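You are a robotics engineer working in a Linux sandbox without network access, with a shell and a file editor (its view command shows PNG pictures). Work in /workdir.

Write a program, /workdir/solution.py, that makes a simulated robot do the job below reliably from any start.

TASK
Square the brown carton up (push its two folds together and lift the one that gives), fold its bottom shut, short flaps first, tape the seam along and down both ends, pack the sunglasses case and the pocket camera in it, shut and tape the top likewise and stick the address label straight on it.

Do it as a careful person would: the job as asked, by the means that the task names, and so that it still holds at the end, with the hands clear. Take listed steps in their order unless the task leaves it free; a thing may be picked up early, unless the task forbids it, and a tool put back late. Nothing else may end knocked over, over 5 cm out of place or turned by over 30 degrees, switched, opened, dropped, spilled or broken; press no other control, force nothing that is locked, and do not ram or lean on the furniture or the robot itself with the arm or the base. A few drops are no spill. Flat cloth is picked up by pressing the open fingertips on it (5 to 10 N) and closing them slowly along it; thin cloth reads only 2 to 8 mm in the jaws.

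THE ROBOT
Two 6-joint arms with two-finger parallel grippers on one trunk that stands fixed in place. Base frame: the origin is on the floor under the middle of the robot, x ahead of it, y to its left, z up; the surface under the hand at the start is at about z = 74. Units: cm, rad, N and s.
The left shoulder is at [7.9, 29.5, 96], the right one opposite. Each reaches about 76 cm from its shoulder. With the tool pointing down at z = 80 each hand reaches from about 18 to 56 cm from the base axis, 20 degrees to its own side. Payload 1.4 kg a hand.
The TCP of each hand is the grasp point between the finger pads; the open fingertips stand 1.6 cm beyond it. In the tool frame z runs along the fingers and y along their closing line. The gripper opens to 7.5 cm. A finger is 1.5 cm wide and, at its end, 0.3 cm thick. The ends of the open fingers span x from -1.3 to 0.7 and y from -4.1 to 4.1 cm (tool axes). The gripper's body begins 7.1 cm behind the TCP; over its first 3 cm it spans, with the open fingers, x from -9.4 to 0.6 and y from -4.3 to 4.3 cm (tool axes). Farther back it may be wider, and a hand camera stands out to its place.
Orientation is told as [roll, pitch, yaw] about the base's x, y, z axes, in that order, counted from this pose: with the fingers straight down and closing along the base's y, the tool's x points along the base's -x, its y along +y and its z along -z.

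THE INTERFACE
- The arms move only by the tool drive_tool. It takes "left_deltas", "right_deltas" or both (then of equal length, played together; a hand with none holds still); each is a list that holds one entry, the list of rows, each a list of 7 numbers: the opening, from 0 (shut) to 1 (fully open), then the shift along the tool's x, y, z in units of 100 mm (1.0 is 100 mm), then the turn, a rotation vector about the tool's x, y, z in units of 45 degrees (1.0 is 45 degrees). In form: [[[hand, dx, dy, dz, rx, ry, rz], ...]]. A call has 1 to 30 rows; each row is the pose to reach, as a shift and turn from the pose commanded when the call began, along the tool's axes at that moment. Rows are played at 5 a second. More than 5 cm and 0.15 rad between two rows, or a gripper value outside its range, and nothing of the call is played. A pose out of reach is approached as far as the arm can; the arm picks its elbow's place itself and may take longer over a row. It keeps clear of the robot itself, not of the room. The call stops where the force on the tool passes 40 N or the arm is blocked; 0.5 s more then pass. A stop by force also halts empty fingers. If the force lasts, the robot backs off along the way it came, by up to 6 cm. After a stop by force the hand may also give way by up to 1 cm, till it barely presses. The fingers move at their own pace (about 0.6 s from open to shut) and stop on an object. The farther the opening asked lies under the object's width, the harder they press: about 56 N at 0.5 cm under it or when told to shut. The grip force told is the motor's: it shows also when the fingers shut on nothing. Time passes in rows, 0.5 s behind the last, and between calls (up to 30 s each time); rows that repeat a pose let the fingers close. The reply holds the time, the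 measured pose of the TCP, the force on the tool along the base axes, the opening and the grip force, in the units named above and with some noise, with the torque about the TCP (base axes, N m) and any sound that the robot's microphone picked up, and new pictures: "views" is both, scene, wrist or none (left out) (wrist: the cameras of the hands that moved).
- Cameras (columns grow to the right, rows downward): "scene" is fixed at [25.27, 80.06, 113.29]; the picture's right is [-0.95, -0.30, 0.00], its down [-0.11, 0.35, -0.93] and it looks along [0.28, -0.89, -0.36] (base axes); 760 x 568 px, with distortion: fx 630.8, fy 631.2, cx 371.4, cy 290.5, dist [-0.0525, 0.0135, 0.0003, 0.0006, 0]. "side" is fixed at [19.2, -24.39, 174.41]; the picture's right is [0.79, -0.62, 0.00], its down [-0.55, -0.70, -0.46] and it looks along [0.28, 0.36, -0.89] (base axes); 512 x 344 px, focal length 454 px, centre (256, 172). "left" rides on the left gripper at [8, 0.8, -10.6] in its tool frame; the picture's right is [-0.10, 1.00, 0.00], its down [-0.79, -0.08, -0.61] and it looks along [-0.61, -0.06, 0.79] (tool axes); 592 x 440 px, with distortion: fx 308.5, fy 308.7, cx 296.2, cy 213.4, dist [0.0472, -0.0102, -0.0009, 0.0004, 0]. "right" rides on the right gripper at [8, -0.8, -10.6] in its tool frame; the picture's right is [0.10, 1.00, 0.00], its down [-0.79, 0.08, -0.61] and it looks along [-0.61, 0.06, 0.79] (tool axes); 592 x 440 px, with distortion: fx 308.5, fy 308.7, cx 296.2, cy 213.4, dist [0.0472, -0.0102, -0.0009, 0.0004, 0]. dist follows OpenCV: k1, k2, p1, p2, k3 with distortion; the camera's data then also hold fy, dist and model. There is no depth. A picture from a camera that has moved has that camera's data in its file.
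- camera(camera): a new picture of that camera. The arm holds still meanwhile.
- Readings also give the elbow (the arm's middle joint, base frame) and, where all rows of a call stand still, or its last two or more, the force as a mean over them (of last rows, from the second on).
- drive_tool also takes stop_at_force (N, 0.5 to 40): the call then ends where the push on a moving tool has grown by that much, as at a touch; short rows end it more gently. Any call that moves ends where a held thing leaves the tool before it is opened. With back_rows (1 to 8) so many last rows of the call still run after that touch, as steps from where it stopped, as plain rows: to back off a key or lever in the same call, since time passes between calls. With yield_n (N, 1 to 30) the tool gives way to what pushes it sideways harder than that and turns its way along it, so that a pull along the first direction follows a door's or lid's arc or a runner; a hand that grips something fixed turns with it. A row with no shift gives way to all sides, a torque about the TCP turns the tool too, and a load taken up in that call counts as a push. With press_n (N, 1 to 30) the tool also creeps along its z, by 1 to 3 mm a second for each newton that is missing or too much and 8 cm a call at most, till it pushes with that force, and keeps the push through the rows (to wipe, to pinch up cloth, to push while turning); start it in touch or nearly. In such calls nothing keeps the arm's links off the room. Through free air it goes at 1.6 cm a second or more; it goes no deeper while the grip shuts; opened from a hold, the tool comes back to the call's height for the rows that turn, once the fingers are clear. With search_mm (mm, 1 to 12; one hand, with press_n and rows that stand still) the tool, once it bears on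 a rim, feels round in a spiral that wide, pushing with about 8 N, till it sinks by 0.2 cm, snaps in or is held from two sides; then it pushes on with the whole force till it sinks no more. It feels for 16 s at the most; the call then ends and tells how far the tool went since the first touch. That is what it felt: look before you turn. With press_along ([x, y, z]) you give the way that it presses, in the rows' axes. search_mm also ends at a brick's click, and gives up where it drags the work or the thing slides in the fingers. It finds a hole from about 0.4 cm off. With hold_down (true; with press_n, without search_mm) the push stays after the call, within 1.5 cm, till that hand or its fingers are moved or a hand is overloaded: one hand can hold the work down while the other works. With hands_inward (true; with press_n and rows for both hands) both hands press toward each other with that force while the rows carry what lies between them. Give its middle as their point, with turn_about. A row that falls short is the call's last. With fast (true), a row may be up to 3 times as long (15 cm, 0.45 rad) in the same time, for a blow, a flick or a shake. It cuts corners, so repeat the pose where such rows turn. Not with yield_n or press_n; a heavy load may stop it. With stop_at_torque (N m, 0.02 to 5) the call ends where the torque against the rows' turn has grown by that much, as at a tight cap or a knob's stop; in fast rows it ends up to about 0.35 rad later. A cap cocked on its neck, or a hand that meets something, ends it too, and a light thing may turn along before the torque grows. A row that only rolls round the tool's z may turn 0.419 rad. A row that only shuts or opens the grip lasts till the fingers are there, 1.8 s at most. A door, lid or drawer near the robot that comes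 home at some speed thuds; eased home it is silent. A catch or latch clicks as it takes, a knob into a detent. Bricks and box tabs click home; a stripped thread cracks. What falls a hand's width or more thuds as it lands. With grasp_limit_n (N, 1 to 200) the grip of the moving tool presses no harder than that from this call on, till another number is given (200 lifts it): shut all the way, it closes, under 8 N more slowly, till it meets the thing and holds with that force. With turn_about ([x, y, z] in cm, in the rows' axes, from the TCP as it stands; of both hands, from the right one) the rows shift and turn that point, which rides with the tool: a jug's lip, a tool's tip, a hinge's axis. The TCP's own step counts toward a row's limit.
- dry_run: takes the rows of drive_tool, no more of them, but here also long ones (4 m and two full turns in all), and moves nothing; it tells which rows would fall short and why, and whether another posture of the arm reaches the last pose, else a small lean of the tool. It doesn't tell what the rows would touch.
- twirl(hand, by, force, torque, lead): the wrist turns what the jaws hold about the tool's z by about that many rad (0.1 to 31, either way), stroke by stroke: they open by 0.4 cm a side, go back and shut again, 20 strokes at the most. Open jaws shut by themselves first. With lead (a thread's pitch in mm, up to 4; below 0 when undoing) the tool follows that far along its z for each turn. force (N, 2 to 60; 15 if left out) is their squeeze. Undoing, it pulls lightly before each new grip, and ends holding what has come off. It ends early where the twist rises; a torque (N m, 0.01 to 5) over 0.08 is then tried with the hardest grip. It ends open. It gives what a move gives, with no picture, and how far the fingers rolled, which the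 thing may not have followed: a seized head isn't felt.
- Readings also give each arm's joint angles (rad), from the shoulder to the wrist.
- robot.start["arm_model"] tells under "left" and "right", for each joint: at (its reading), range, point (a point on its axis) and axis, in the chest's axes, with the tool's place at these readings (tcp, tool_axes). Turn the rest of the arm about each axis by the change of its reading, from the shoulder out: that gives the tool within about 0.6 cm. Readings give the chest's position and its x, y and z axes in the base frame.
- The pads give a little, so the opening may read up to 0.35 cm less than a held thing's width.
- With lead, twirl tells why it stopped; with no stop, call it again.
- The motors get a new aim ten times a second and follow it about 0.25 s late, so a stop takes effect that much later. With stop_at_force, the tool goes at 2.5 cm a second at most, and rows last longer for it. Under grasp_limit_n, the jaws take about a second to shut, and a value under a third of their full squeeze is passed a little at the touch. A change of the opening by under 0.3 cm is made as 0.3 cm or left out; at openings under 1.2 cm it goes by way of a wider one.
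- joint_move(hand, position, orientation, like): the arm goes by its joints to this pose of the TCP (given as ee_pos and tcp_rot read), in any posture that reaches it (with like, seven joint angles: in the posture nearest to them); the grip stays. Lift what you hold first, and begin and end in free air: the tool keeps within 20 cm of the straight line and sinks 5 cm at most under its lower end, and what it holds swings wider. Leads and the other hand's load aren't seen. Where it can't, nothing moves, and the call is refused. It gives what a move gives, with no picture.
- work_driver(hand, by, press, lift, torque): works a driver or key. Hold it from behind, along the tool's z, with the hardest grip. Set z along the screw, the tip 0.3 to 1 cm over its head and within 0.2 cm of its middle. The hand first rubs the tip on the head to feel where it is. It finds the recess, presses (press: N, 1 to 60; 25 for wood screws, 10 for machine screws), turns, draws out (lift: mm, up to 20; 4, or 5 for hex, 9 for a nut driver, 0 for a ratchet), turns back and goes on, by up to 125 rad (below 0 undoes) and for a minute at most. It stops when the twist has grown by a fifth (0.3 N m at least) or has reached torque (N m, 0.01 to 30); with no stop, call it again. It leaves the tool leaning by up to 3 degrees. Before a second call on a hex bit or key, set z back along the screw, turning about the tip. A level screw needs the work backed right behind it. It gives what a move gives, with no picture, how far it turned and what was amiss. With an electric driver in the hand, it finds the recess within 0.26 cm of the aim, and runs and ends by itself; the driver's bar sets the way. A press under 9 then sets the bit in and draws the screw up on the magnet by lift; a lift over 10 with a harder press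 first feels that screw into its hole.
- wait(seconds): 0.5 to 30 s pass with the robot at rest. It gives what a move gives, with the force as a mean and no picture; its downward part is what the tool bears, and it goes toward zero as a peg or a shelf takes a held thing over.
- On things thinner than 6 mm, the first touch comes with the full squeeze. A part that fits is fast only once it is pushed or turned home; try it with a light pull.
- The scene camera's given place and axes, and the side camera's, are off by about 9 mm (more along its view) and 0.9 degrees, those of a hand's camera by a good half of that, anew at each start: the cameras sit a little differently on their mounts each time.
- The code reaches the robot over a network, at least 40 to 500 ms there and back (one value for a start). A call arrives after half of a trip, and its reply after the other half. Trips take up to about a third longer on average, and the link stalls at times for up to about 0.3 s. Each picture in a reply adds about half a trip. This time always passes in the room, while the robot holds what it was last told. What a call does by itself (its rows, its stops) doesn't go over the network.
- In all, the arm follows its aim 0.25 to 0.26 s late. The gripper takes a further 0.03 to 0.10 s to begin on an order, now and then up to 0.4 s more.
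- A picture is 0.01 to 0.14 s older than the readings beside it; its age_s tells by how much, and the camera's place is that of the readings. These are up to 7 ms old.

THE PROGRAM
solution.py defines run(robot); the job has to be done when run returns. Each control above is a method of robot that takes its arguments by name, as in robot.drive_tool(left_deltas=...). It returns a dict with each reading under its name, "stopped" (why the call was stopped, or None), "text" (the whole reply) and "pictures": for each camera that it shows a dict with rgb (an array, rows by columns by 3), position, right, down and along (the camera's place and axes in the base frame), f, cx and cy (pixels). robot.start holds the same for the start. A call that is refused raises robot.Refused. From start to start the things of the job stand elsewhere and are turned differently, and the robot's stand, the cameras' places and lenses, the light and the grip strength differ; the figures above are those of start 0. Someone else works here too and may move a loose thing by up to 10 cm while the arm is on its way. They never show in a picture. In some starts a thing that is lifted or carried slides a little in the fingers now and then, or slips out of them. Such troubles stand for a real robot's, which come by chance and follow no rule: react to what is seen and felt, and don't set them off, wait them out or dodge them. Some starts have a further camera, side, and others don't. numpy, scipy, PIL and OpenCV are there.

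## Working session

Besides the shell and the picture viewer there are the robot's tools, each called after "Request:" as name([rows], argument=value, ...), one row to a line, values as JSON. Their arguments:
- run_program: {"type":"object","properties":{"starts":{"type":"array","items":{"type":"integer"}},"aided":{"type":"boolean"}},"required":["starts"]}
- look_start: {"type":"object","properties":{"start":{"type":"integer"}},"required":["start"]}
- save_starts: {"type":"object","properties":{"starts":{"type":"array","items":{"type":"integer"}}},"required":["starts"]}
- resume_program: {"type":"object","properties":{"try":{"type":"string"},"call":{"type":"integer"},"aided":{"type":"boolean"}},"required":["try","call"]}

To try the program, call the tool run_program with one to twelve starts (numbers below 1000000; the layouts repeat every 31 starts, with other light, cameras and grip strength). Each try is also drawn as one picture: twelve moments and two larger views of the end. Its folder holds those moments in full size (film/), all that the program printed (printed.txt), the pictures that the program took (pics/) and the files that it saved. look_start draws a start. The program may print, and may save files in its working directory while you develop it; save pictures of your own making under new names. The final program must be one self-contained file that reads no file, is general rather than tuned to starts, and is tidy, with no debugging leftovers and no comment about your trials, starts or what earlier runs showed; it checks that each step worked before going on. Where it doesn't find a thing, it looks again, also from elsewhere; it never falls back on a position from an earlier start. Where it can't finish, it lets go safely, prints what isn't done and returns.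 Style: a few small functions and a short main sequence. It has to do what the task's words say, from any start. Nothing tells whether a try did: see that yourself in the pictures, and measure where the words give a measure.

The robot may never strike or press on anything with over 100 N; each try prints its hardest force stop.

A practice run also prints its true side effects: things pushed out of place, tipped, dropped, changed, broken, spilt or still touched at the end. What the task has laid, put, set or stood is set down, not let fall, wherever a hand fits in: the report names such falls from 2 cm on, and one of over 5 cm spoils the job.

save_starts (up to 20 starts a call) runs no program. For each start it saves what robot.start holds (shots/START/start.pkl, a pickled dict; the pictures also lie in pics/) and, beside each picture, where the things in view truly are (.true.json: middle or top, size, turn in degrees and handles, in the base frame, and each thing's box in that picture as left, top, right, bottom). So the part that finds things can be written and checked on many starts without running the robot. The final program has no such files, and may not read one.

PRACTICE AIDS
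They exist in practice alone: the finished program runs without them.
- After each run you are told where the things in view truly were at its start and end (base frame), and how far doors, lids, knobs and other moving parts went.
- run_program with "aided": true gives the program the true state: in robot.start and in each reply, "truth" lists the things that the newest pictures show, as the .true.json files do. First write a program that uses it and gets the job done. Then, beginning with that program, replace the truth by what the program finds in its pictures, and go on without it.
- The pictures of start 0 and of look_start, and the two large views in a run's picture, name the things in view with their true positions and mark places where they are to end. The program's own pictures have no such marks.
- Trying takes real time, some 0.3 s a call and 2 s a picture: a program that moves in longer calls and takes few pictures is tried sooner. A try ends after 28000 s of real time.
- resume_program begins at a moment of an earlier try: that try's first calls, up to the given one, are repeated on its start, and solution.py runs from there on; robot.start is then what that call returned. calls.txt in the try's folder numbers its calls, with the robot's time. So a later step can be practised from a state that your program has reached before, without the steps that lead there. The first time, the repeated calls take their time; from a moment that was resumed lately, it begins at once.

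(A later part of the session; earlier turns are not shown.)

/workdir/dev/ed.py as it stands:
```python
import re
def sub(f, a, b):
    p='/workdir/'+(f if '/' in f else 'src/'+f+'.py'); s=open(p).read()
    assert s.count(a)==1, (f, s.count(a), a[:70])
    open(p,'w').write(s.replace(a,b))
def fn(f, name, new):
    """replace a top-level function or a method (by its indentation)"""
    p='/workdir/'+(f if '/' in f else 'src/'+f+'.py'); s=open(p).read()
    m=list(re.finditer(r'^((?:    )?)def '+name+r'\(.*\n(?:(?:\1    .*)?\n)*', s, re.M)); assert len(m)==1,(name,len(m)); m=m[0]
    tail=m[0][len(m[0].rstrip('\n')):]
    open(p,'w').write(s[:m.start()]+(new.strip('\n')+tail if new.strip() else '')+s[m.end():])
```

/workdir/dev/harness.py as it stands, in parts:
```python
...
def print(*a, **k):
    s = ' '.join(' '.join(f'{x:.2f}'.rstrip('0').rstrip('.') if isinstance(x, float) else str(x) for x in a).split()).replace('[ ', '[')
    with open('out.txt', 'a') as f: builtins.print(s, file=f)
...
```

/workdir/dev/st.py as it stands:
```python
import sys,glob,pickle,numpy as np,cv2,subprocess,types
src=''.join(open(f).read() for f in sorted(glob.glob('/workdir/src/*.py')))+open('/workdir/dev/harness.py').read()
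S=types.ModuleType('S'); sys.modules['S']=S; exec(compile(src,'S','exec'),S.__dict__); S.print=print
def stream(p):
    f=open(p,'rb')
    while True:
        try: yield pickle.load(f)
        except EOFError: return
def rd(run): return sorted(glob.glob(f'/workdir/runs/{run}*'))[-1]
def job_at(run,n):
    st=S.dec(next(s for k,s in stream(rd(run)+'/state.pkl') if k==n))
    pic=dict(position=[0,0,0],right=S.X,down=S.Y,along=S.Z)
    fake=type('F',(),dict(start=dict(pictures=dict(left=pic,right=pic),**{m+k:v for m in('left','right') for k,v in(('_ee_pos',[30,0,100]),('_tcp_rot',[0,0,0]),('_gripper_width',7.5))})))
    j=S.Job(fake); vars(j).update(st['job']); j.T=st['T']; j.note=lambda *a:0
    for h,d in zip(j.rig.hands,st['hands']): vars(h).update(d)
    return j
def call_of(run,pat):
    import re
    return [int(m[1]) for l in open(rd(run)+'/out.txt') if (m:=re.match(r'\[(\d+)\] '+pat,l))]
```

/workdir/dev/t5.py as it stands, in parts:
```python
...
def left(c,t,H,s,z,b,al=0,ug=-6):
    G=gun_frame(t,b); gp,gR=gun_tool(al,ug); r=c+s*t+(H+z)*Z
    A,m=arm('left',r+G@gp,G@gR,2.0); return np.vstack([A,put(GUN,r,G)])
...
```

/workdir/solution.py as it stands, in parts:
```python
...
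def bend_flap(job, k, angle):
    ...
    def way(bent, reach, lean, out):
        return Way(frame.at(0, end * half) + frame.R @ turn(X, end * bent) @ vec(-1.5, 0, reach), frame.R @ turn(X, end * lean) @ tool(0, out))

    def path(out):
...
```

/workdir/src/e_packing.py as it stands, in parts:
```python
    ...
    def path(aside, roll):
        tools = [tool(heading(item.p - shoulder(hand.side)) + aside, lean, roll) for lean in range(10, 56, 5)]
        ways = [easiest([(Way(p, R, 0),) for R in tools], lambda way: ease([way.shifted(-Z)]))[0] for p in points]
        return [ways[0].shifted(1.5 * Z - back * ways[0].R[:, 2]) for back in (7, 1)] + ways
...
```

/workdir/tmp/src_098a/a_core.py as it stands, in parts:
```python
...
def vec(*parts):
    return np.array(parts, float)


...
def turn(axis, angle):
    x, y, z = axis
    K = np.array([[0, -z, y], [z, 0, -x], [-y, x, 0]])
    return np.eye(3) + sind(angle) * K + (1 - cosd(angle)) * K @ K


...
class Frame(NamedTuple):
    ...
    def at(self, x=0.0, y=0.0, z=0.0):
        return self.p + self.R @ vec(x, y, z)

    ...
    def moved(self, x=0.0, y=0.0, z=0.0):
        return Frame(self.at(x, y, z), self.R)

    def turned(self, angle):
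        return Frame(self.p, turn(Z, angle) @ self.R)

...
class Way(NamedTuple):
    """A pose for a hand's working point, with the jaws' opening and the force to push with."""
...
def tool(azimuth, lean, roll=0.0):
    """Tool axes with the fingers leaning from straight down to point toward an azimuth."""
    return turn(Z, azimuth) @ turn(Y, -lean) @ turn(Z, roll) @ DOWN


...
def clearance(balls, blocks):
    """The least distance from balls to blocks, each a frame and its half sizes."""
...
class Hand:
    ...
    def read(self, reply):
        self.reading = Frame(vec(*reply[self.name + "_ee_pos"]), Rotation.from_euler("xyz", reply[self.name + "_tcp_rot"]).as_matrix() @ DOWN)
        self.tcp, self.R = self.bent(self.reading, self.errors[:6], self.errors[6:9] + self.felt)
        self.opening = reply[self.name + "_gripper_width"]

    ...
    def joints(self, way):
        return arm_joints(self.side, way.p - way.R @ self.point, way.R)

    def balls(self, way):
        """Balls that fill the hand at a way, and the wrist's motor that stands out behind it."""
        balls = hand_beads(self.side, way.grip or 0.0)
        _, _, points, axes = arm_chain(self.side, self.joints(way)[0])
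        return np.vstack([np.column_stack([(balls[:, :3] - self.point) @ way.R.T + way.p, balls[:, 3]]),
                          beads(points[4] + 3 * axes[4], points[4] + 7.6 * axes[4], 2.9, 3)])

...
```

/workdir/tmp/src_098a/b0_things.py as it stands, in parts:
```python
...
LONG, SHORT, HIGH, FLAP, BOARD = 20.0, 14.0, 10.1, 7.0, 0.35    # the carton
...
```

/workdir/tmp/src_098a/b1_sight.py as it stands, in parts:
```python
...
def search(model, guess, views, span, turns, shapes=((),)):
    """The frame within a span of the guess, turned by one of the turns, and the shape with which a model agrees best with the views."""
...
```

View /workdir/tmp/m.png

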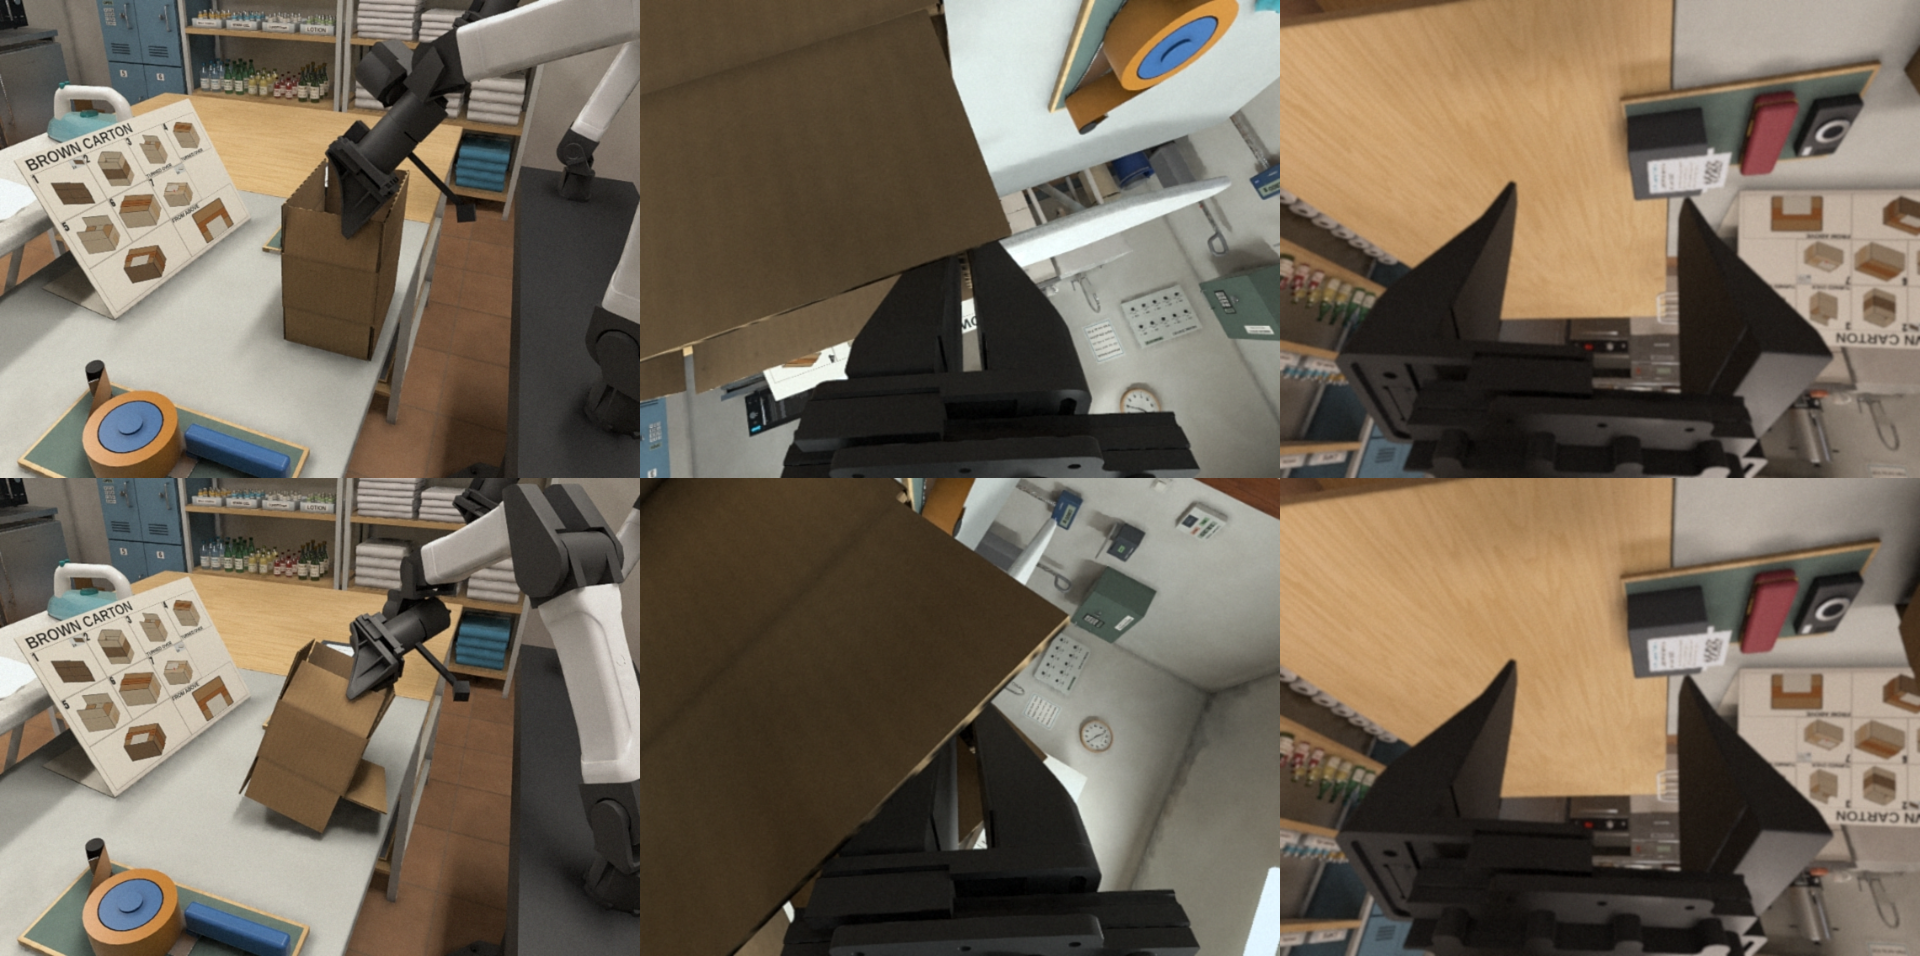

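```bash
cd /workdir && sed -n 1,326p src/a_core.py | grep -v '^$' | sed -n 95,290p; grep -h "pinched \(left\|right\)" runs/0[6-9]*/out.txt | awk '{print $3,$4}' | sort | uniq -c; grep "pinched \(left\|right\) 36" runs/0[6-9]*/out.txt | cut -c1-150
```

```text
        return self._replace(push=push)
def tool(azimuth, lean, roll=0.0):
    """Tool axes with the fingers leaning from straight down to point toward an azimuth."""
    return turn(Z, azimuth) @ turn(Y, -lean) @ turn(Z, roll) @ DOWN
def shoulder(side):
    return vec(6, 30 * side, 96)
def arm_joints(side, tcp, R):
    """Joint angles for a pose, and by about how many degrees it lies within the arm's range."""
    wrist = tcp + R @ WRIST - shoulder(side)
    swing = heading(wrist)
    M = turn(Z, -swing) @ R @ DOWN
    pitch, roll = heading((M[2, 2], M[0, 2])), heading((M[1, 1], M[1, 0]))
    lean = -np.degrees(np.arcsin(np.clip(M[1, 2], -1, 1)))
    out, up = norm(wrist[:2]) - 2 + WRIST_LINK * sind(pitch), wrist[2] + WRIST_LINK * cosd(pitch)
    span = np.hypot(out, up)
    elbow = np.degrees(np.arccos(np.clip((span ** 2 - UPPER_ARM ** 2 - FOREARM ** 2) / (2 * UPPER_ARM * FOREARM), -1, 1)))
    lift = heading((up, out)) - heading((UPPER_ARM + FOREARM * cosd(elbow), FOREARM * sind(elbow)))
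    q = vec(swing, lift, elbow, pitch + 180 - lift - elbow, lean, roll)
    return q, min((q - JOINT_LOW).min(), (JOINT_HIGH - q).min(), 4 * (UPPER_ARM + FOREARM - span))
def arm_chain(side, q):
    """The pose for joint angles, with a point on each joint's axis and the axes."""
    A = turn(Z, q[0])
    points = [shoulder(side), shoulder(side) + 2 * A[:, 0]]
    for length, slope in zip((UPPER_ARM, FOREARM, WRIST_LINK), np.cumsum(q[1:4])):
        points.append(points[-1] + length * A @ turn(Y, slope)[:, 2])
    B = A @ turn(Y, q[1:4].sum() - 180)
    C = B @ turn(X, q[4])
    R = C @ turn(Z, q[5]) @ DOWN
    axes = [Z, A[:, 1], A[:, 1], A[:, 1], B[:, 0], C[:, 2]]
    return points[-1] - R @ WRIST, R, np.array(points + points[-1:]), np.array(axes)
def beads(start, end, radius, count):
    return np.column_stack([np.linspace(start, end, count), np.full(count, radius)])
def hand_beads(side, opening):
    """Balls (x, y, z, radius in tool axes) that fill the gripper, its camera and the wrist."""
    parts = [beads((-4.4, 0, -10), (-4.4, 0, -19), 3.0, 4), beads((1, 0, -10), (8, 0, -11), 1.0, 4),
             [(8.4, 0.8 * side, -11.2, 1.8)], beads((-8, 0, -7.2), (-0.8, 0, -7.2), 1.4, 4)]
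    for s in (-1, 1):
        plate, finger = s * max(3.1, opening / 2 + 1.3), s * (opening / 2 + 0.2)
        parts += [beads((-8, plate, -7.2), (-0.8, plate, -7.2), 1.4, 4),
                  beads((-0.3, finger, 0), (-0.5, finger + 0.5 * s, -5), 0.6, 4), [(0, finger, 1.3, 0.2)],
                  beads((-1.9, finger, 0), (-8.4, finger + 0.5 * s, -5.5), 0.6, 6)]
    return np.vstack(parts)
def clearance(balls, blocks):
    """The least distance from balls to blocks, each a frame and its half sizes."""
    least = np.inf
    for frame, half in blocks:
        d = np.abs(frame.local(balls[:, :3])) - half
        least = min(least, (np.linalg.norm(d.clip(0), axis=1) + d.max(1).clip(None, 0) - balls[:, 3]).min())
    return least
def gap_between(balls, others):
    return (np.linalg.norm(balls[:, None, :3] - others[:, :3], axis=2) - balls[:, 3:] - others[:, 3]).min()
class Hand:
    """One arm: what it reads, what it was last told, and the point of it that does the work."""
    def __init__(self, rig, name, side):
        self.rig, self.name, self.side = rig, name, side
        self.point, self.load, self.load_at = FINGERTIP, 0.0, ZERO
        self.way, self.aside = Way(ZERO, DOWN, WIDE), False
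        self.errors = np.zeros(len(ERROR_SPREAD))
        self.felt = ZERO    # how much higher the fingers are than the camera tells, as felt on the table
        self.grey = None    # the table as the hand's camera shows it
        self.read(rig.robot.start)
        self.mount = self.reading.inverse().child(camera_frame(rig.robot.start["pictures"][name]))
        self.resync()
    @property
    def other(self):
        return self.rig.hands[self.side > 0]
    def read(self, reply):
        self.reading = Frame(vec(*reply[self.name + "_ee_pos"]), Rotation.from_euler("xyz", reply[self.name + "_tcp_rot"]).as_matrix() @ DOWN)
        self.tcp, self.R = self.bent(self.reading, self.errors[:6], self.errors[6:9] + self.felt)
        self.opening = reply[self.name + "_gripper_width"]
    def bent(self, pose, angles, shift):
        """A pose of the tool after each joint has turned a little and the whole arm has shifted."""
        q = arm_joints(self.side, *pose)[0]
        (p0, R0), (p1, R1) = arm_chain(self.side, q)[:2], arm_chain(self.side, q + angles)[:2]
        return Frame(pose.p + p1 - p0 + shift, R1 @ R0.T @ pose.R)
    def camera(self, reading, errors):
        """Where the hand's camera truly is at a reading of the tool."""
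        return self.bent(reading, errors[:6], errors[6:9]).child(self.mount).child(nudge(errors[9:]))
    def look(self):
        return View(self, self.rig.call("camera", camera=self.name)["pictures"][self.name])
    @property
    def p(self):
        return self.tcp + self.R @ self.point
    def resync(self):
        """After a stop the robot counts from where the hand is."""
        self.sent, self.bias = self.reading, ZERO
        self.way = Way(self.p, self.R, self.way.grip)
    def touches_at(self, height):
        """Take note that the hand, which rests on something, is truly at this height."""
        higher = (height - self.p[2]) * Z
        self.felt, self.tcp, self.way = self.felt + higher, self.tcp + higher, self.way.shifted(higher)
    def work_with(self, point=FINGERTIP, load=0.0, load_at=ZERO):
        """From now on ways are for this point (tool axes), and the arm bears this load."""
        self.way = self.way.shifted(self.way.R @ (point - self.point))
        self.point, self.load, self.load_at = point, load, load_at
    def joints(self, way):
        return arm_joints(self.side, way.p - way.R @ self.point, way.R)
    def balls(self, way):
        """Balls that fill the hand at a way, and the wrist's motor that stands out behind it."""
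        balls = hand_beads(self.side, way.grip or 0.0)
        _, _, points, axes = arm_chain(self.side, self.joints(way)[0])
        return np.vstack([np.column_stack([(balls[:, :3] - self.point) @ way.R.T + way.p, balls[:, 3]]),
                          beads(points[4] + 3 * axes[4], points[4] + 7.6 * axes[4], 2.9, 3)])
    def forearm(self, way):
        points = arm_chain(self.side, self.joints(way)[0])[2]
        return np.vstack([beads(points[2], points[3], 3.5, 8), beads(points[3], points[4], 3.5, 3)])
    def ease(self, ways, blocks=()):
        """1 if the ways are well in reach and clear of the blocks, under 0 if they are not at all."""
        return min(1.0, *(min(self.joints(w)[1] / 10, clearance(self.balls(w), [DECK, *blocks])) for w in ways))
    def command(self, way):
        """The pose to ask for, so that the soft joints come to rest at the way and push as it says."""
        tcp, R, points, axes = arm_chain(self.side, self.joints(way)[0])
        torque = np.cross(axes, tcp + R @ self.point - points) @ way.push
        torque += np.cross(axes, tcp + R @ self.load_at - points) @ Z * self.load
        return self.bent(Frame(way.p - way.R @ self.point, way.R), torque / JOINT_STIFFNESS - self.errors[:6], self.bias - self.errors[6:9] - self.felt)
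    def between(self, a, b, share, by_joints):
        if by_joints:
            tcp, R = arm_chain(self.side, (1 - share) * self.joints(a)[0] + share * self.joints(b)[0])[:2]
            return Way(tcp + R @ self.point, R, b.grip)
        R = a.R @ matrix(share * rotvec(a.R.T @ b.R))
        return Way(a.p + share * (b.p - a.p), R, b.grip, a.push + share * (b.push - a.push))
    def rows_needed(self, a, b, step, by_joints):
        poses = [self.command(self.between(a, b, share, by_joints)) for share in np.linspace(0, 1, 5)]
        rates = [max(norm(p - p0) / step, norm(rotvec(R0.T @ R)) / 0.13) for (p0, R0), (p, R) in zip(poses, poses[1:])]
        return max(1, int(np.ceil(4 * max(rates))))
    def send(self, poses):
        """The poses as rows, which count from the pose that was sent last."""
        (p0, R0), self.sent = self.sent, poses[-1][:2]
        return [[[float(grip / WIDE), *(R0.T @ (p - p0) / 10).tolist(), *(rotvec(R0.T @ R) * 4 / np.pi).tolist()] for p, R, grip in poses]]
    def miss(self, firmly=False):
        """By how much the hand is off its way. Unless firmly, the direction it pushes in is left out."""
        miss = self.way.p - self.p
        return miss if firmly or not self.way.push.any() else miss - miss @ unit(self.way.push) * unit(self.way.push)
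    def move(self, *ways, **options):
        return self.rig.move({self: list(ways)}, **options)
    def settle(self, way, **options):
        return self.rig.settle({self: way}, **options)
    def set_jaws(self, grip, **options):
        return self.move(self.way.jaws(grip), hold=2, **options)
    144 left 28
     19 left 36
    245 right 28
     26 right 36
runs/066_start4/out.txt:[165] pinched left 36 L[36.2 22.6 95.4]e[-0. -0.1 0.1]w0.3 C[32.8,14.1,86.2]y-78t90 bbf=-2 btf=-1 fbf=-1 ftf=-1 lbf=14 ltf=8 l
runs/067_start17/out.txt:[149] pinched right 36 R[34.7 16.6 95. ]e[0.3 -0.2 0.5]w2.2 C[29.5,7.3,86.1]y-90t90 bbf=-5 fbf=1 ftf=2 lbf=2 lw=88
runs/067_start4/out.txt:[144] pinched left 36 L[36. 20.1 95.3]e[-0. -0.2 0.2]w2.7 C[30.7,11.0,86.1]y-90t90 bbf=1 fbf=1 ftf=1 lbf=2 lw=89
runs/067_start8/out.txt:[167] pinched left 36 L[42.5 20.6 95.5]e[-0.1 -0.4 0. ]w2.67 C[35.3,10.9,86.1]y-90t90 bbf=1 fbf=1 ftf=1 lw=87
runs/070_start31/out.txt:[143] pinched right 36 R[36.7 14.7 95.4]e[0.1 -0.2 0.1]w2.91 C[31.0,5.5,86.1]y-90t90 bbf=1 fbf=1 ftf=1 lbf=2 lw=89
runs/070_start35/out.txt:[144] pinched left 36 L[35.6 19.5 95.5]e[0.1 -0.3 0. ]w2.56 C[30.6,10.1,86.1]y-90t90 fbf=1 ftf=1 lbf=2 lw=90
runs/070_start35/out.txt:[158] pinched right 36 R[35.6 17. 95. ]e[-0.1 -0.5 0.5]w2.89 C[30.8,7.8,86.1]y-88t90 fbf=1 ftf=1 lbf=3 lw=89
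runs/070_start35/out.txt:[172] pinched right 36 R[35.6 16.5 96. ]e[0.2 -0.4 -0.5]w2.43 C[31.0,7.4,86.2]y-87t90 fbf=1 ftf=1 lbf=4 lw=90 rtf=2
runs/070_start35/out.txt:[186] pinched right 36 R[35.7 16.7 95.9]e[-0.1 -0.4 -0.4]w0.29 C[31.1,7.7,86.4]y-85t90 fbf=1 ftf=1 lbf=14 lw=90 rtf=1
runs/070_start39/out.txt:[145] pinched left 36 L[42.4 19.6 95.3]e[0. -0.3 0.2]w2.39 C[35.5,9.7,86.1]y-90t90 fbf=1 ftf=1 lbf=2 lw=89
runs/070_start39/out.txt:[159] pinched left 36 L[42.2 17.8 95.7]e[0.1 -0.2 -0.2]w2.73 C[35.7,8.0,86.1]y-88t90 fbf=1 ftf=1 lbf=1 lw=89
runs/070_start39/out.txt:[173] pinched right 36 R[42.1 16.2 95.2]e[0.2 -0.5 0.3]w1.4 C[36.0,6.1,86.2]y-87t90 fbf=1 ftf=1 lbf=4 lw=89 rtf=1
runs/070_start39/out.txt:[187] pinched right 36 R[42.7 16. 95.5]e[0. -0.4 -0. ]w0.88 C[36.5,5.9,86.3]y-87t90 fbf=1 lbf=4 lw=89 rtf=2
runs/070_start41/out.txt:[161] pinched left 36 L[41. 18.9 95.5]e[-0. -0.3 0.1]w2.73 C[35.8,9.8,86.1]y-89t90 bbf=1 fbf=1 ftf=1 lbf=2 lw=89
runs/070_start41/out.txt:[175] pinched right 36 R[40.5 16.8 95. ]e[0.1 -0.2 0.5]w1.84 C[36.0,7.5,86.1]y-87t90 bbf=1 fbf=1 ftf=1 lbf=2 lw=89
runs/070_start41/out.txt:[189] pinched right 36 R[40.3 15.2 95.3]e[0.3 -0.4 0.2]w0.95 C[36.2,5.4,86.3]y-85t90 bbf=1 fbf=1 ftf=1 lbf=5 lw=92 rtf=2
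runs/070_start41/out.txt:[203] pinched right 36 R[39.8 14.5 95.2]e[0.1 -0.3 0.3]w2.46 C[35.9,5.4,86.1]y-83t90 bbf=1 fbf=1 lbf=4 lw=90 rtf=2
runs/073_start31/out.txt:[173] pinched right 36 R[36.5 14.5 95.5]e[0.2 0. 0. ]w2.72 C[30.9,5.2,86.1]y-90t90 fbf=1 ftf=1 lbf=2 ltf=1 lw=88
runs/073_start39/out.txt:[146] pinched left 36 L[42.3 19.7 95.4]e[0. -0.4 0.1]w2.68 C[35.4,9.9,86.1]y-90t90 fbf=1 ftf=1 lbf=1 lw=89
runs/074_start39/out.txt:[146] pinched left 36 L[42.2 20. 95.4]e[0.1 -0.5 0.1]w2.7 C[35.4,10.1,86.1]y-90t90 fbf=1 ftf=1 lbf=1 lw=89
runs/074_start39/out.txt:[526] pinched left 36 L[42.9 19.3 89. ]e[-0. -0.7 0.1]w0.83 C[50.2,9.6,79.2]y-90t90 bbf=90 btf=-1 fbf=90 lbf=90 ltf=7 lw=87 r
runs/074_start41/out.txt:[172] pinched left 36 L[40.8 19. 95.4]e[-0. -0.2 0.1]w0.97 C[35.7,9.4,86.1]y-89t90 bbf=1 fbf=1 ftf=1 lbf=3 lw=88
runs/077_start88/out.txt:[173] pinched right 36 R[35. 16.9 95.3]e[0.2 -0.2 0.2]w1.28 C[28.7,7.0,86.1]y-90t90 bbf=-4 fbf=1 ftf=1 lbf=2 ltf=1 lw=88
runs/078_start101/out.txt:[197] pinched left 36 L[42.6 20.3 95.3]e[-0.1 -0.2 0.2]w2.38 C[35.5,10.7,86.1]y-90t90 bbf=1 btf=1 fbf=1 ftf=1 lbf=2 ltf=1 lw
runs/078_start101/out.txt:[635] pinched left 36 L[42.9 18.4 88.8]e[-0. -0.3 0.2]w0.89 C[50.0,8.9,79.2]y-91t90 bbf=90 btf=-1 fbf=90 lbf=90 ltf=7 lw=87 
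runs/078_start103/out.txt:[147] pinched left 36 L[41.1 19.2 95.4]e[-0. -0.1 0.1]w2.69 C[35.9,10.3,86.1]y-89t90 btf=1 fbf=1 ftf=1 lbf=2 lw=88
runs/078_start105/out.txt:[146] pinched right 36 R[35.3 17.4 95.1]e[0. -0.2 0.4]w2.73 C[30.4,8.2,86.1]y-89t90 bbf=1 fbf=1 ftf=1 lbf=2 lw=90
runs/078_start93/out.txt:[148] pinched right 36 R[36.7 14.4 95.5]e[0.2 -0.1 -0. ]w2.6 C[31.1,5.1,86.1]y-90t90 bbf=1 ftf=1 lbf=2 lw=89
runs/078_start97/out.txt:[143] pinched left 36 L[36. 19.7 95.7]e[-0.2 -0.4 -0.2]w1.23 C[30.7,9.7,86.1]y-90t90 fbf=1 ftf=1 lbf=3 lw=90
runs/078_start97/out.txt:[530] pinched right 36 R[36.2 19.4 88.4]e[0.1 -0.2 0.6]w1.82 C[45.4,10.7,79.2]y-89t90 bbf=90 btf=-1 fbf=90 ftf=1 lbf=90 ltf=5
runs/085_start132/out.txt:[151] pinched left 36 L[43.1 19.4 95.6]e[-0.1 -0.2 -0.1]w2.7 C[35.9,10.0,86.1]y-92t90 bbf=-1 fbf=1 ftf=1 lbf=1 lw=89 rbf=-1
runs/086_start124/out.txt:[147] pinched right 36 1 R[37.2 14.2 95.7]e[-0.1 -0.2 -0.2]w2.7 C[30.8,4.9,86.1]y-90t90 ftf=1 lbf=1 ltf=1 lw=89
runs/086_start128/out.txt:[148] pinched left 36 0.58 L[35.6 19.4 95.5]e[0.1 -0.2 0. ]w2.75 C[30.7,10.2,86.1]y-90t90 bbf=2 fbf=1 ftf=1 lbf=1 lw=89
runs/086_start128/out.txt:[235] pinched right 36 1 R[32.4 16.3 95.6]e[0.2 -0.2 -0.1]w2.54 C[34.2,18.0,86.1]y-134t90 bbf=15 fbf=-1 lbf=89 lw=89 rbf=89
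runs/086_start128/out.txt:[905] pinched right 36 1 R[35.7 19.2 88.3]e[0.1 -0.1 0.7]w2.74 C[45.1,10.7,79.2]y-89t90 bbf=90 btf=-1 fbf=90 ftf=-1 lbf=90 l
runs/086_start132/out.txt:[153] pinched left 36 1 L[42.2 19.3 95.6]e[0.1 -0.1 -0. ]w2.74 C[35.6,9.7,86.1]y-90t90 fbf=1 ftf=1 lbf=1 lw=89
runs/086_start132/out.txt:[238] pinched right 36 0.52 R[38.9 14.7 95. ]e[0.2 -0.1 0.5]w2.77 C[38.5,15.8,86.1]y-133t90 bbf=15 lbf=89 lw=88 rbf=90
runs/086_start132/out.txt:[584] pinched left 36 1 L[42.9 18.7 89. ]e[0.1 -0.2 -0. ]w2.7 C[50.4,9.2,79.2]y-90t90 bbf=90 btf=-1 fbf=90 lbf=90 lw=87 rbf=
runs/086_start132/out.txt:[669] pinched right 36 1 R[39.2 14.7 88.9]e[0.1 -0.1 0.1]w2.7 C[49.2,6.1,79.2]y-133t90 bbf=90 btf=-1 fbf=90 ftf=16 lbf=90 lt
runs/089_start136/out.txt:[148] pinched right 36 1 R[35.5 16.8 95.1]e[0. -0.1 0.4]w2.41 C[30.4,7.5,86.1]y-89t90 ftf=1 lbf=2 ltf=1 lw=90
runs/089_start136/out.txt:[232] pinched right 36 1 R[32.7 13.4 95.9]e[0.2 -0.3 -0.4]w2.72 C[34.2,14.9,86.1]y-132t90 bbf=15 fbf=-1 lbf=90 ltf=1 lw=89 r
runs/089_start141/out.txt:[149] pinched right 36 1 R[34.8 16.7 95.1]e[-0. -0.1 0.4]w1.29 C[29.5,7.1,86.1]y-89t90 bbf=-5 ftf=1 lbf=2 lw=88
runs/091_start150/out.txt:[330] pinched right 36 0.93 R[34.8 17.4 95. ]e[-0.2 -0.2 0.5]w1.77 C[27.5,7.8,86.1]y-94t90 bbf=2 btf=-1 ftf=2 lbf=2 lw=91
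runs/091_start155/out.txt:[150] pinched right 36 1 R[36.4 15. 95.5]e[0.2 -0.2 -0. ]w2.73 C[30.8,5.5,86.1]y-90t90 bbf=1 fbf=1 ftf=1 lbf=2 lw=89
runs/091_start181/out.txt:[162] pinched right 36 1 R[34.8 17. 95. ]e[0.3 -0.3 0.5]w2.07 C[28.6,7.6,86.1]y-91t90 bbf=-6 fbf=1 ftf=1 lbf=2 ltf=1 lw=88
```

```bash
cd /workdir && cat > dev/k1.py <<'E'
import glob,re,collections,numpy as np
D=collections.defaultdict(list)
for f in sorted(glob.glob('runs/0[7-9]*/out.txt')):
    L=open(f).read().split('\n')
    for i,l in enumerate(L):
        m=re.search(r'pinched (left|right) (\d+)',l)
        if not m: continue
        b=next((x for x in L[i+1:i+3] if '] bent' in x),None)
        if not b or 'C[' not in b: continue
        def st(x):
            c=re.search(r'C\[([-\d.,]+)\]y(-?\d+)t(\d+)',x); return np.array([*map(float,c[1].split(',')),float(c[2]),float(c[3])]),{k:int(v) for k,v in re.findall(r'(\w+)=(-?\d+)',x)}
        (c0,f0),(c1,f1)=st(l),st(b)
        d={k:f1.get(k,0)-f0.get(k,0) for k in set(f0)|set(f1)}
        k=max(d,key=d.get)
        if d[k]<3: continue
        oth=max(abs(v) for kk,v in d.items() if kk!=k and kk!='lw') if len(d)>2 else 0
        D[k,m[1],m[2]].append((f[5:-8],f1[k],oth,*(c1-c0).round(1)))
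for key in sorted(D):
    a=np.array([r[1:] for r in D[key]])
    print(key,len(a),'angle',np.percentile(a[:,0],(0,10,50)),'other',np.percentile(a[:,1],(50,90,100)),'dz',np.percentile(a[:,4],(0,50,100)),'tilt',np.percentile(abs(a[:,6]),(50,100)))
E
python3 dev/k1.py
cat > dev/k2.py <<'E'
import sys; sys.path.insert(0,'dev')
from st import *
from S import *
import itertools
np.set_printoptions(precision=2)
job=job_at('086_start132',140)
print(job.spot.p,job.tape_spot.p)
for k,spot,angle in ((0,job.spot,62),(1,job.spot,62),(2,job.tape_spot,43),(3,job.tape_spot,43)):
    box=spot.moved(z=FLAP+HIGH); end=(1,-1,-1,1)[k]
    frame, half = (box, LONG / 2) if k < 2 else (box.turned(90), SHORT / 2)
    nb=[(box.moved(s*(SHORT/2+BOARD/2),0,FLAP/2),vec(BOARD/2,LONG/2,FLAP/2)) for s in (-1,1)]
    for out,x in ((28,-1.5),(28,-1),(28,-.5),(20,-1.5),(20,-2.5),(36,-1.5),(36,-.5),(36,0),(36,.5),(36,1),(10,-1.5)):
        def way(bent, reach, lean, out):
            return Way(frame.at(0, end * half) + frame.R @ turn(X, end * bent) @ vec(x, 0, reach), frame.R @ turn(X, end * lean) @ tool(0, out))
        bends = [(bent, 4.5, bent) for bent in (*np.linspace(27, angle, 4), angle - 27)]
        P=[way(*place, out) for place in ((0, 10, 22), (0, 4.5, 15), (12, 4.5, 15), *bends, (angle - 29, 11, angle - 29))]
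        print(k,out,x,[np.array([h.joints(w)[1] for w in P]).round().astype(int).tolist() for h in job.rig.hands], np.array([clearance(job.rig.left.balls(w),nb) for w in P[3:7]]) if k<2 else '')
E
python3 dev/k2.py
```

```text
('bbf', 'left', '28') 3 angle [39.  39.2 40. ] other [1. 1. 1.] dz [0.  0.  0.1] tilt [2. 2.]
('bbf', 'right', '28') 27 angle [38. 38. 39.] other [1. 1. 2.] dz [0.  0.  0.1] tilt [2. 2.]
('btf', 'right', '28') 28 angle [36.  37.7 39. ] other [2. 2. 2.] dz [0.  0.  0.1] tilt [1. 3.]
('btf', 'right', '36') 1 angle [37. 37. 37.] other [2. 2. 2.] dz [0. 0. 0.] tilt [3. 3.]
('fbf', 'right', '28') 27 angle [36. 36. 37.] other [1. 1. 1.] dz [0.3 0.7 0.9] tilt [2. 4.]
('fbf', 'right', '36') 3 angle [35.  35.2 36. ] other [0. 0. 0.] dz [0.7 0.9 1.4] tilt [3. 5.]
('ftf', 'left', '28') 1 angle [40. 40. 40.] other [3. 3. 3.] dz [0.1 0.1 0.1] tilt [0. 0.]
('ftf', 'right', '28') 28 angle [38. 38. 40.] other [3. 3. 3.] dz [0.  0.1 0.3] tilt [0. 1.]
('lbf', 'left', '36') 9 angle [58. 58. 58.] other [4. 5. 5.] dz [0.1 0.2 0.3] tilt [1. 2.]
('lbf', 'right', '28') 50 angle [58. 59. 59.] other [0.  1.1 3. ] dz [0.1 0.2 0.4] tilt [0. 1.]
('lbf', 'right', '36') 12 angle [56. 57. 57.] other [4.  5.9 7. ] dz [0.2  0.55 0.9 ] tilt [1.5 3. ]
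('ltf', 'left', '36') 3 angle [59. 59. 59.] other [1. 1. 1.] dz [0.  0.1 0.1] tilt [0. 0.]
('ltf', 'right', '28') 51 angle [59. 59. 60.] other [0. 1. 1.] dz [0.  0.  0.1] tilt [0. 0.]
('ltf', 'right', '36') 2 angle [57. 57. 57.] other [2.5 2.9 3. ] dz [0.2 0.2 0.2] tilt [0. 0.]
('rbf', 'left', '28') 67 angle [58. 59. 59.] other [0. 1. 2.] dz [0.  0.2 0.4] tilt [0. 0.]
('rtf', 'left', '28') 56 angle [57. 59. 60.] other [1. 4. 7.] dz [0.  0.  0.3] tilt [0. 1.]
[43.75  9.5  74.  ] [45.75 11.5  74.  ]
0 28 -1.5 [[21, 37, 36, 29, 21, 11, -4, 24, 6], [-13, -12, -9, 12, 31, 49, 49, 25, 21]] [ 2.13  0.88  0.68 -0.52]
0 28 -1 [[21, 37, 36, 29, 21, 11, -4, 24, 6], [-14, -13, -10, 11, 30, 48, 49, 24, 19]] [ 2.45  1.34  1.11 -1.02]
0 28 -0.5 [[21, 37, 36, 29, 21, 11, -4, 24, 5], [-15, -14, -11, 10, 29, 46, 49, 23, 18]] [ 2.8   1.81  1.12 -0.83]
0 20 -1.5 [[9, 25, 25, 17, 8, -4, -21, 11, -9], [-21, -20, -18, 3, 23, 41, 51, 17, 12]] [ 3.17  2.07  1.68 -0.4 ]
0 20 -2.5 [[9, 26, 25, 18, 8, -4, -19, 11, -8], [-18, -18, -15, 6, 25, 43, 51, 19, 14]] [ 2.52  1.17  0.84 -0.91]
0 36 -1.5 [[33, 48, 48, 42, 35, 27, 14, 38, 20], [-5, -4, -1, 20, 38, 53, 47, 33, 29]] [ 1.16 -0.3  -0.43 -1.07]
0 36 -0.5 [[34, 49, 48, 42, 36, 28, 15, 38, 20], [-7, -6, -3, 17, 36, 53, 47, 30, 27]] [ 1.68  0.64  0.57 -0.61]
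0 36 0 [[34, 49, 48, 43, 36, 28, 16, 38, 20], [-8, -7, -4, 16, 35, 52, 48, 29, 25]] [ 2.02  1.13  0.51 -0.72]
0 36 0.5 [[34, 49, 48, 43, 36, 28, 17, 39, 21], [-9, -8, -5, 15, 34, 51, 48, 28, 24]] [ 2.4   1.62  0.49 -1.13]
0 36 1 [[34, 49, 48, 43, 37, 29, 17, 39, 21], [-10, -9, -6, 14, 33, 49, 48, 27, 23]] [ 2.8   1.87  0.53 -0.63]
0 10 -1.5 [[-8, 11, 11, 2, -9, -25, -43, -5, -31], [-31, -31, -28, -8, 11, 29, 44, 5, 0]] [ 3.41  1.84  0.75 -0.61]
1 28 -1.5 [[33, 38, 40, 57, 62, 52, 43, 66, 55], [-17, 8, 5, -15, -23, -34, -45, -20, -37]] [ 2.13  0.88  0.68 -0.52]
1 28 -1 [[31, 37, 39, 55, 64, 53, 44, 66, 54], [-16, 7, 4, -14, -23, -35, -46, -19, -37]] [ 2.45  1.34  1.11 -1.02]
1 28 -0.5 [[30, 35, 38, 54, 65, 54, 46, 64, 53], [-16, 6, 3, -14, -24, -36, -47, -20, -38]] [ 2.8   1.81  1.12 -0.83]
1 20 -1.5 [[22, 27, 29, 45, 60, 54, 44, 56, 44], [-21, -12, -12, -19, -32, -43, -53, -28, -45]] [ 3.17  2.07  1.68 -0.4 ]
1 20 -2.5 [[25, 30, 32, 48, 63, 54, 44, 59, 45], [-22, -13, -13, -20, -30, -41, -51, -26, -43]] [ 2.52  1.17  0.84 -0.91]
1 36 -1.5 [[43, 48, 51, 66, 55, 45, 37, 58, 64], [-8, 19, 16, -3, -17, -27, -38, -15, -27]] [ 1.16 -0.3  -0.43 -1.07]
1 36 -0.5 [[41, 46, 48, 65, 57, 47, 39, 60, 64], [-10, 17, 14, -8, -16, -26, -37, -13, -28]] [ 1.68  0.64  0.57 -0.61]
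1 36 0 [[40, 45, 47, 63, 58, 48, 40, 61, 63], [-10, 16, 13, -8, -15, -27, -38, -13, -29]] [ 2.02  1.13  0.51 -0.72]
1 36 0.5 [[38, 44, 46, 62, 59, 49, 41, 62, 62], [-9, 15, 12, -7, -15, -28, -39, -12, -30]] [ 2.4   1.62  0.49 -1.13]
1 36 1 [[37, 42, 45, 61, 60, 50, 42, 63, 60], [-9, 14, 11, -6, -16, -28, -40, -12, -31]] [ 2.8   1.87  0.53 -0.63]
1 10 -1.5 [[9, 14, 16, 31, 45, 47, 35, 41, 30], [-31, -18, -18, -30, -42, -53, -62, -38, -55]] [ 3.41  1.84  0.75 -0.61]
2 28 -1.5 [[18, 19, 22, 38, 37, 37, 37, 25, 11], [-8, 1, 1, 5, 6, 8, 9, 1, -12]] 
2 28 -1 [[18, 19, 22, 38, 38, 38, 37, 25, 12], [-10, -1, -1, 3, 4, 6, 7, 0, -14]] 
2 28 -0.5 [[18, 18, 22, 39, 39, 38, 38, 25, 11], [-11, -3, -3, 1, 3, 4, 6, -2, -15]] 
2 20 -1.5 [[16, 16, 20, 40, 40, 40, 39, 23, 9], [-22, -14, -13, -10, -9, -7, -6, -13, -26]] 
2 20 -2.5 [[16, 17, 20, 39, 39, 39, 38, 23, 9], [-19, -10, -10, -6, -5, -4, -3, -9, -22]] 
2 36 -1.5 [[20, 20, 24, 35, 34, 34, 34, 27, 13], [6, 15, 15, 19, 21, 23, 25, 16, 2]] 
2 36 -0.5 [[20, 20, 24, 36, 36, 36, 35, 27, 14], [3, 11, 12, 16, 17, 19, 21, 12, -1]] 
2 36 0 [[20, 20, 24, 37, 37, 36, 36, 27, 14], [1, 10, 10, 14, 16, 17, 19, 10, -3]] 
2 36 0.5 [[20, 20, 24, 37, 37, 37, 37, 27, 14], [-1, 8, 8, 12, 14, 15, 17, 9, -4]] 
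2 36 1 [[20, 20, 24, 38, 38, 38, 37, 27, 14], [-2, 6, 6, 10, 12, 14, 15, 7, -6]] 
2 10 -1.5 [[12, 13, 16, 41, 44, 44, 43, 19, 4], [-39, -31, -30, -28, -27, -26, -25, -30, -42]] 
3 28 -1.5 [[-34, -3, -4, -32, -39, -43, -46, -6, -34], [-9, 1, 1, 3, 4, 5, 6, 1, -12]] 
3 28 -1 [[-34, -3, -4, -33, -39, -42, -46, -6, -33], [-10, -1, -1, 1, 2, 3, 4, -1, -14]] 
3 28 -0.5 [[-34, -2, -4, -33, -39, -42, -45, -6, -33], [-12, -3, -3, -1, 0, 1, 2, -2, -16]] 
3 20 -1.5 [[-40, -5, -7, -36, -40, -43, -46, -9, -34], [-23, -13, -13, -12, -11, -11, -10, -13, -26]] 
3 20 -2.5 [[-40, -6, -7, -37, -40, -43, -46, -9, -34], [-19, -10, -10, -8, -7, -7, -7, -10, -23]] 
3 36 -1.5 [[-28, -1, -2, -25, -40, -43, -46, -4, -24], [6, 15, 15, 18, 19, 20, 21, 16, 2]] 
3 36 -0.5 [[-27, 0, -1, -24, -39, -42, -45, -3, -23], [2, 12, 12, 14, 15, 16, 18, 12, -1]] 
3 36 0 [[-26, 0, -1, -24, -38, -42, -45, -3, -23], [1, 10, 10, 12, 14, 15, 16, 10, -3]] 
3 36 0.5 [[-26, 1, 0, -24, -38, -41, -45, -2, -22], [-1, 8, 8, 11, 12, 13, 14, 8, -5]] 
3 36 1 [[-26, 1, 0, -23, -38, -41, -44, -2, -22], [-3, 6, 6, 9, 10, 11, 12, 7, -6]] 
3 10 -1.5 [[-40, -9, -11, -37, -40, -43, -46, -13, -35], [-39, -31, -31, -29, -29, -29, -29, -30, -43]] 
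```

```bash
cd /workdir && python3 - <<'E'
import sys; sys.path.insert(0,'dev')
from ed import *
sub('c_steps','''        return Way(frame.at(0, end * half) + frame.R @ turn(X, end * bent) @ vec(-1.5, 0, reach), frame.R @ turn(X, end * lean) @ tool(0, out))
''','''        along = -0.1 if k < 2 and out > 30 else -1.5    # the gripper has to pass inside the near long flap
        return Way(frame.at(0, end * half) + frame.R @ turn(X, end * bent) @ vec(along, 0, reach), frame.R @ turn(X, end * lean) @ tool(0, out))
''')
E
dev/final; cp solution.py tmp/solution_102.py; diff tmp/solution_098.py solution.py; python3 -c "
print([(s,s%31) for s in range(404,440)])"
```

```text
unused in module {'weight'}
undefined set()
2085 lines; longest 165
1230c1230,1231
<         return Way(frame.at(0, end * half) + frame.R @ turn(X, end * bent) @ vec(-1.5, 0, reach), frame.R @ turn(X, end * lean) @ tool(0, out))
---
>         along = -0.1 if k < 2 and out > 30 else -1.5    # the gripper has to pass inside the near long flap
>         return Way(frame.at(0, end * half) + frame.R @ turn(X, end * bent) @ vec(along, 0, reach), frame.R @ turn(X, end * lean) @ tool(0, out))
[(404, 1), (405, 2), (406, 3), (407, 4), (408, 5), (409, 6), (410, 7), (411, 8), (412, 9), (413, 10), (414, 11), (415, 12), (416, 13), (417, 14), (418, 15), (419, 16), (420, 17), (421, 18), (422, 19), (423, 20), (424, 21), (425, 22), (426, 23), (427, 24), (428, 25), (429, 26), (430, 27), (431, 28), (432, 29), (433, 30), (434, 0), (435, 1), (436, 2), (437, 3), (438, 4), (439, 5)]
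```

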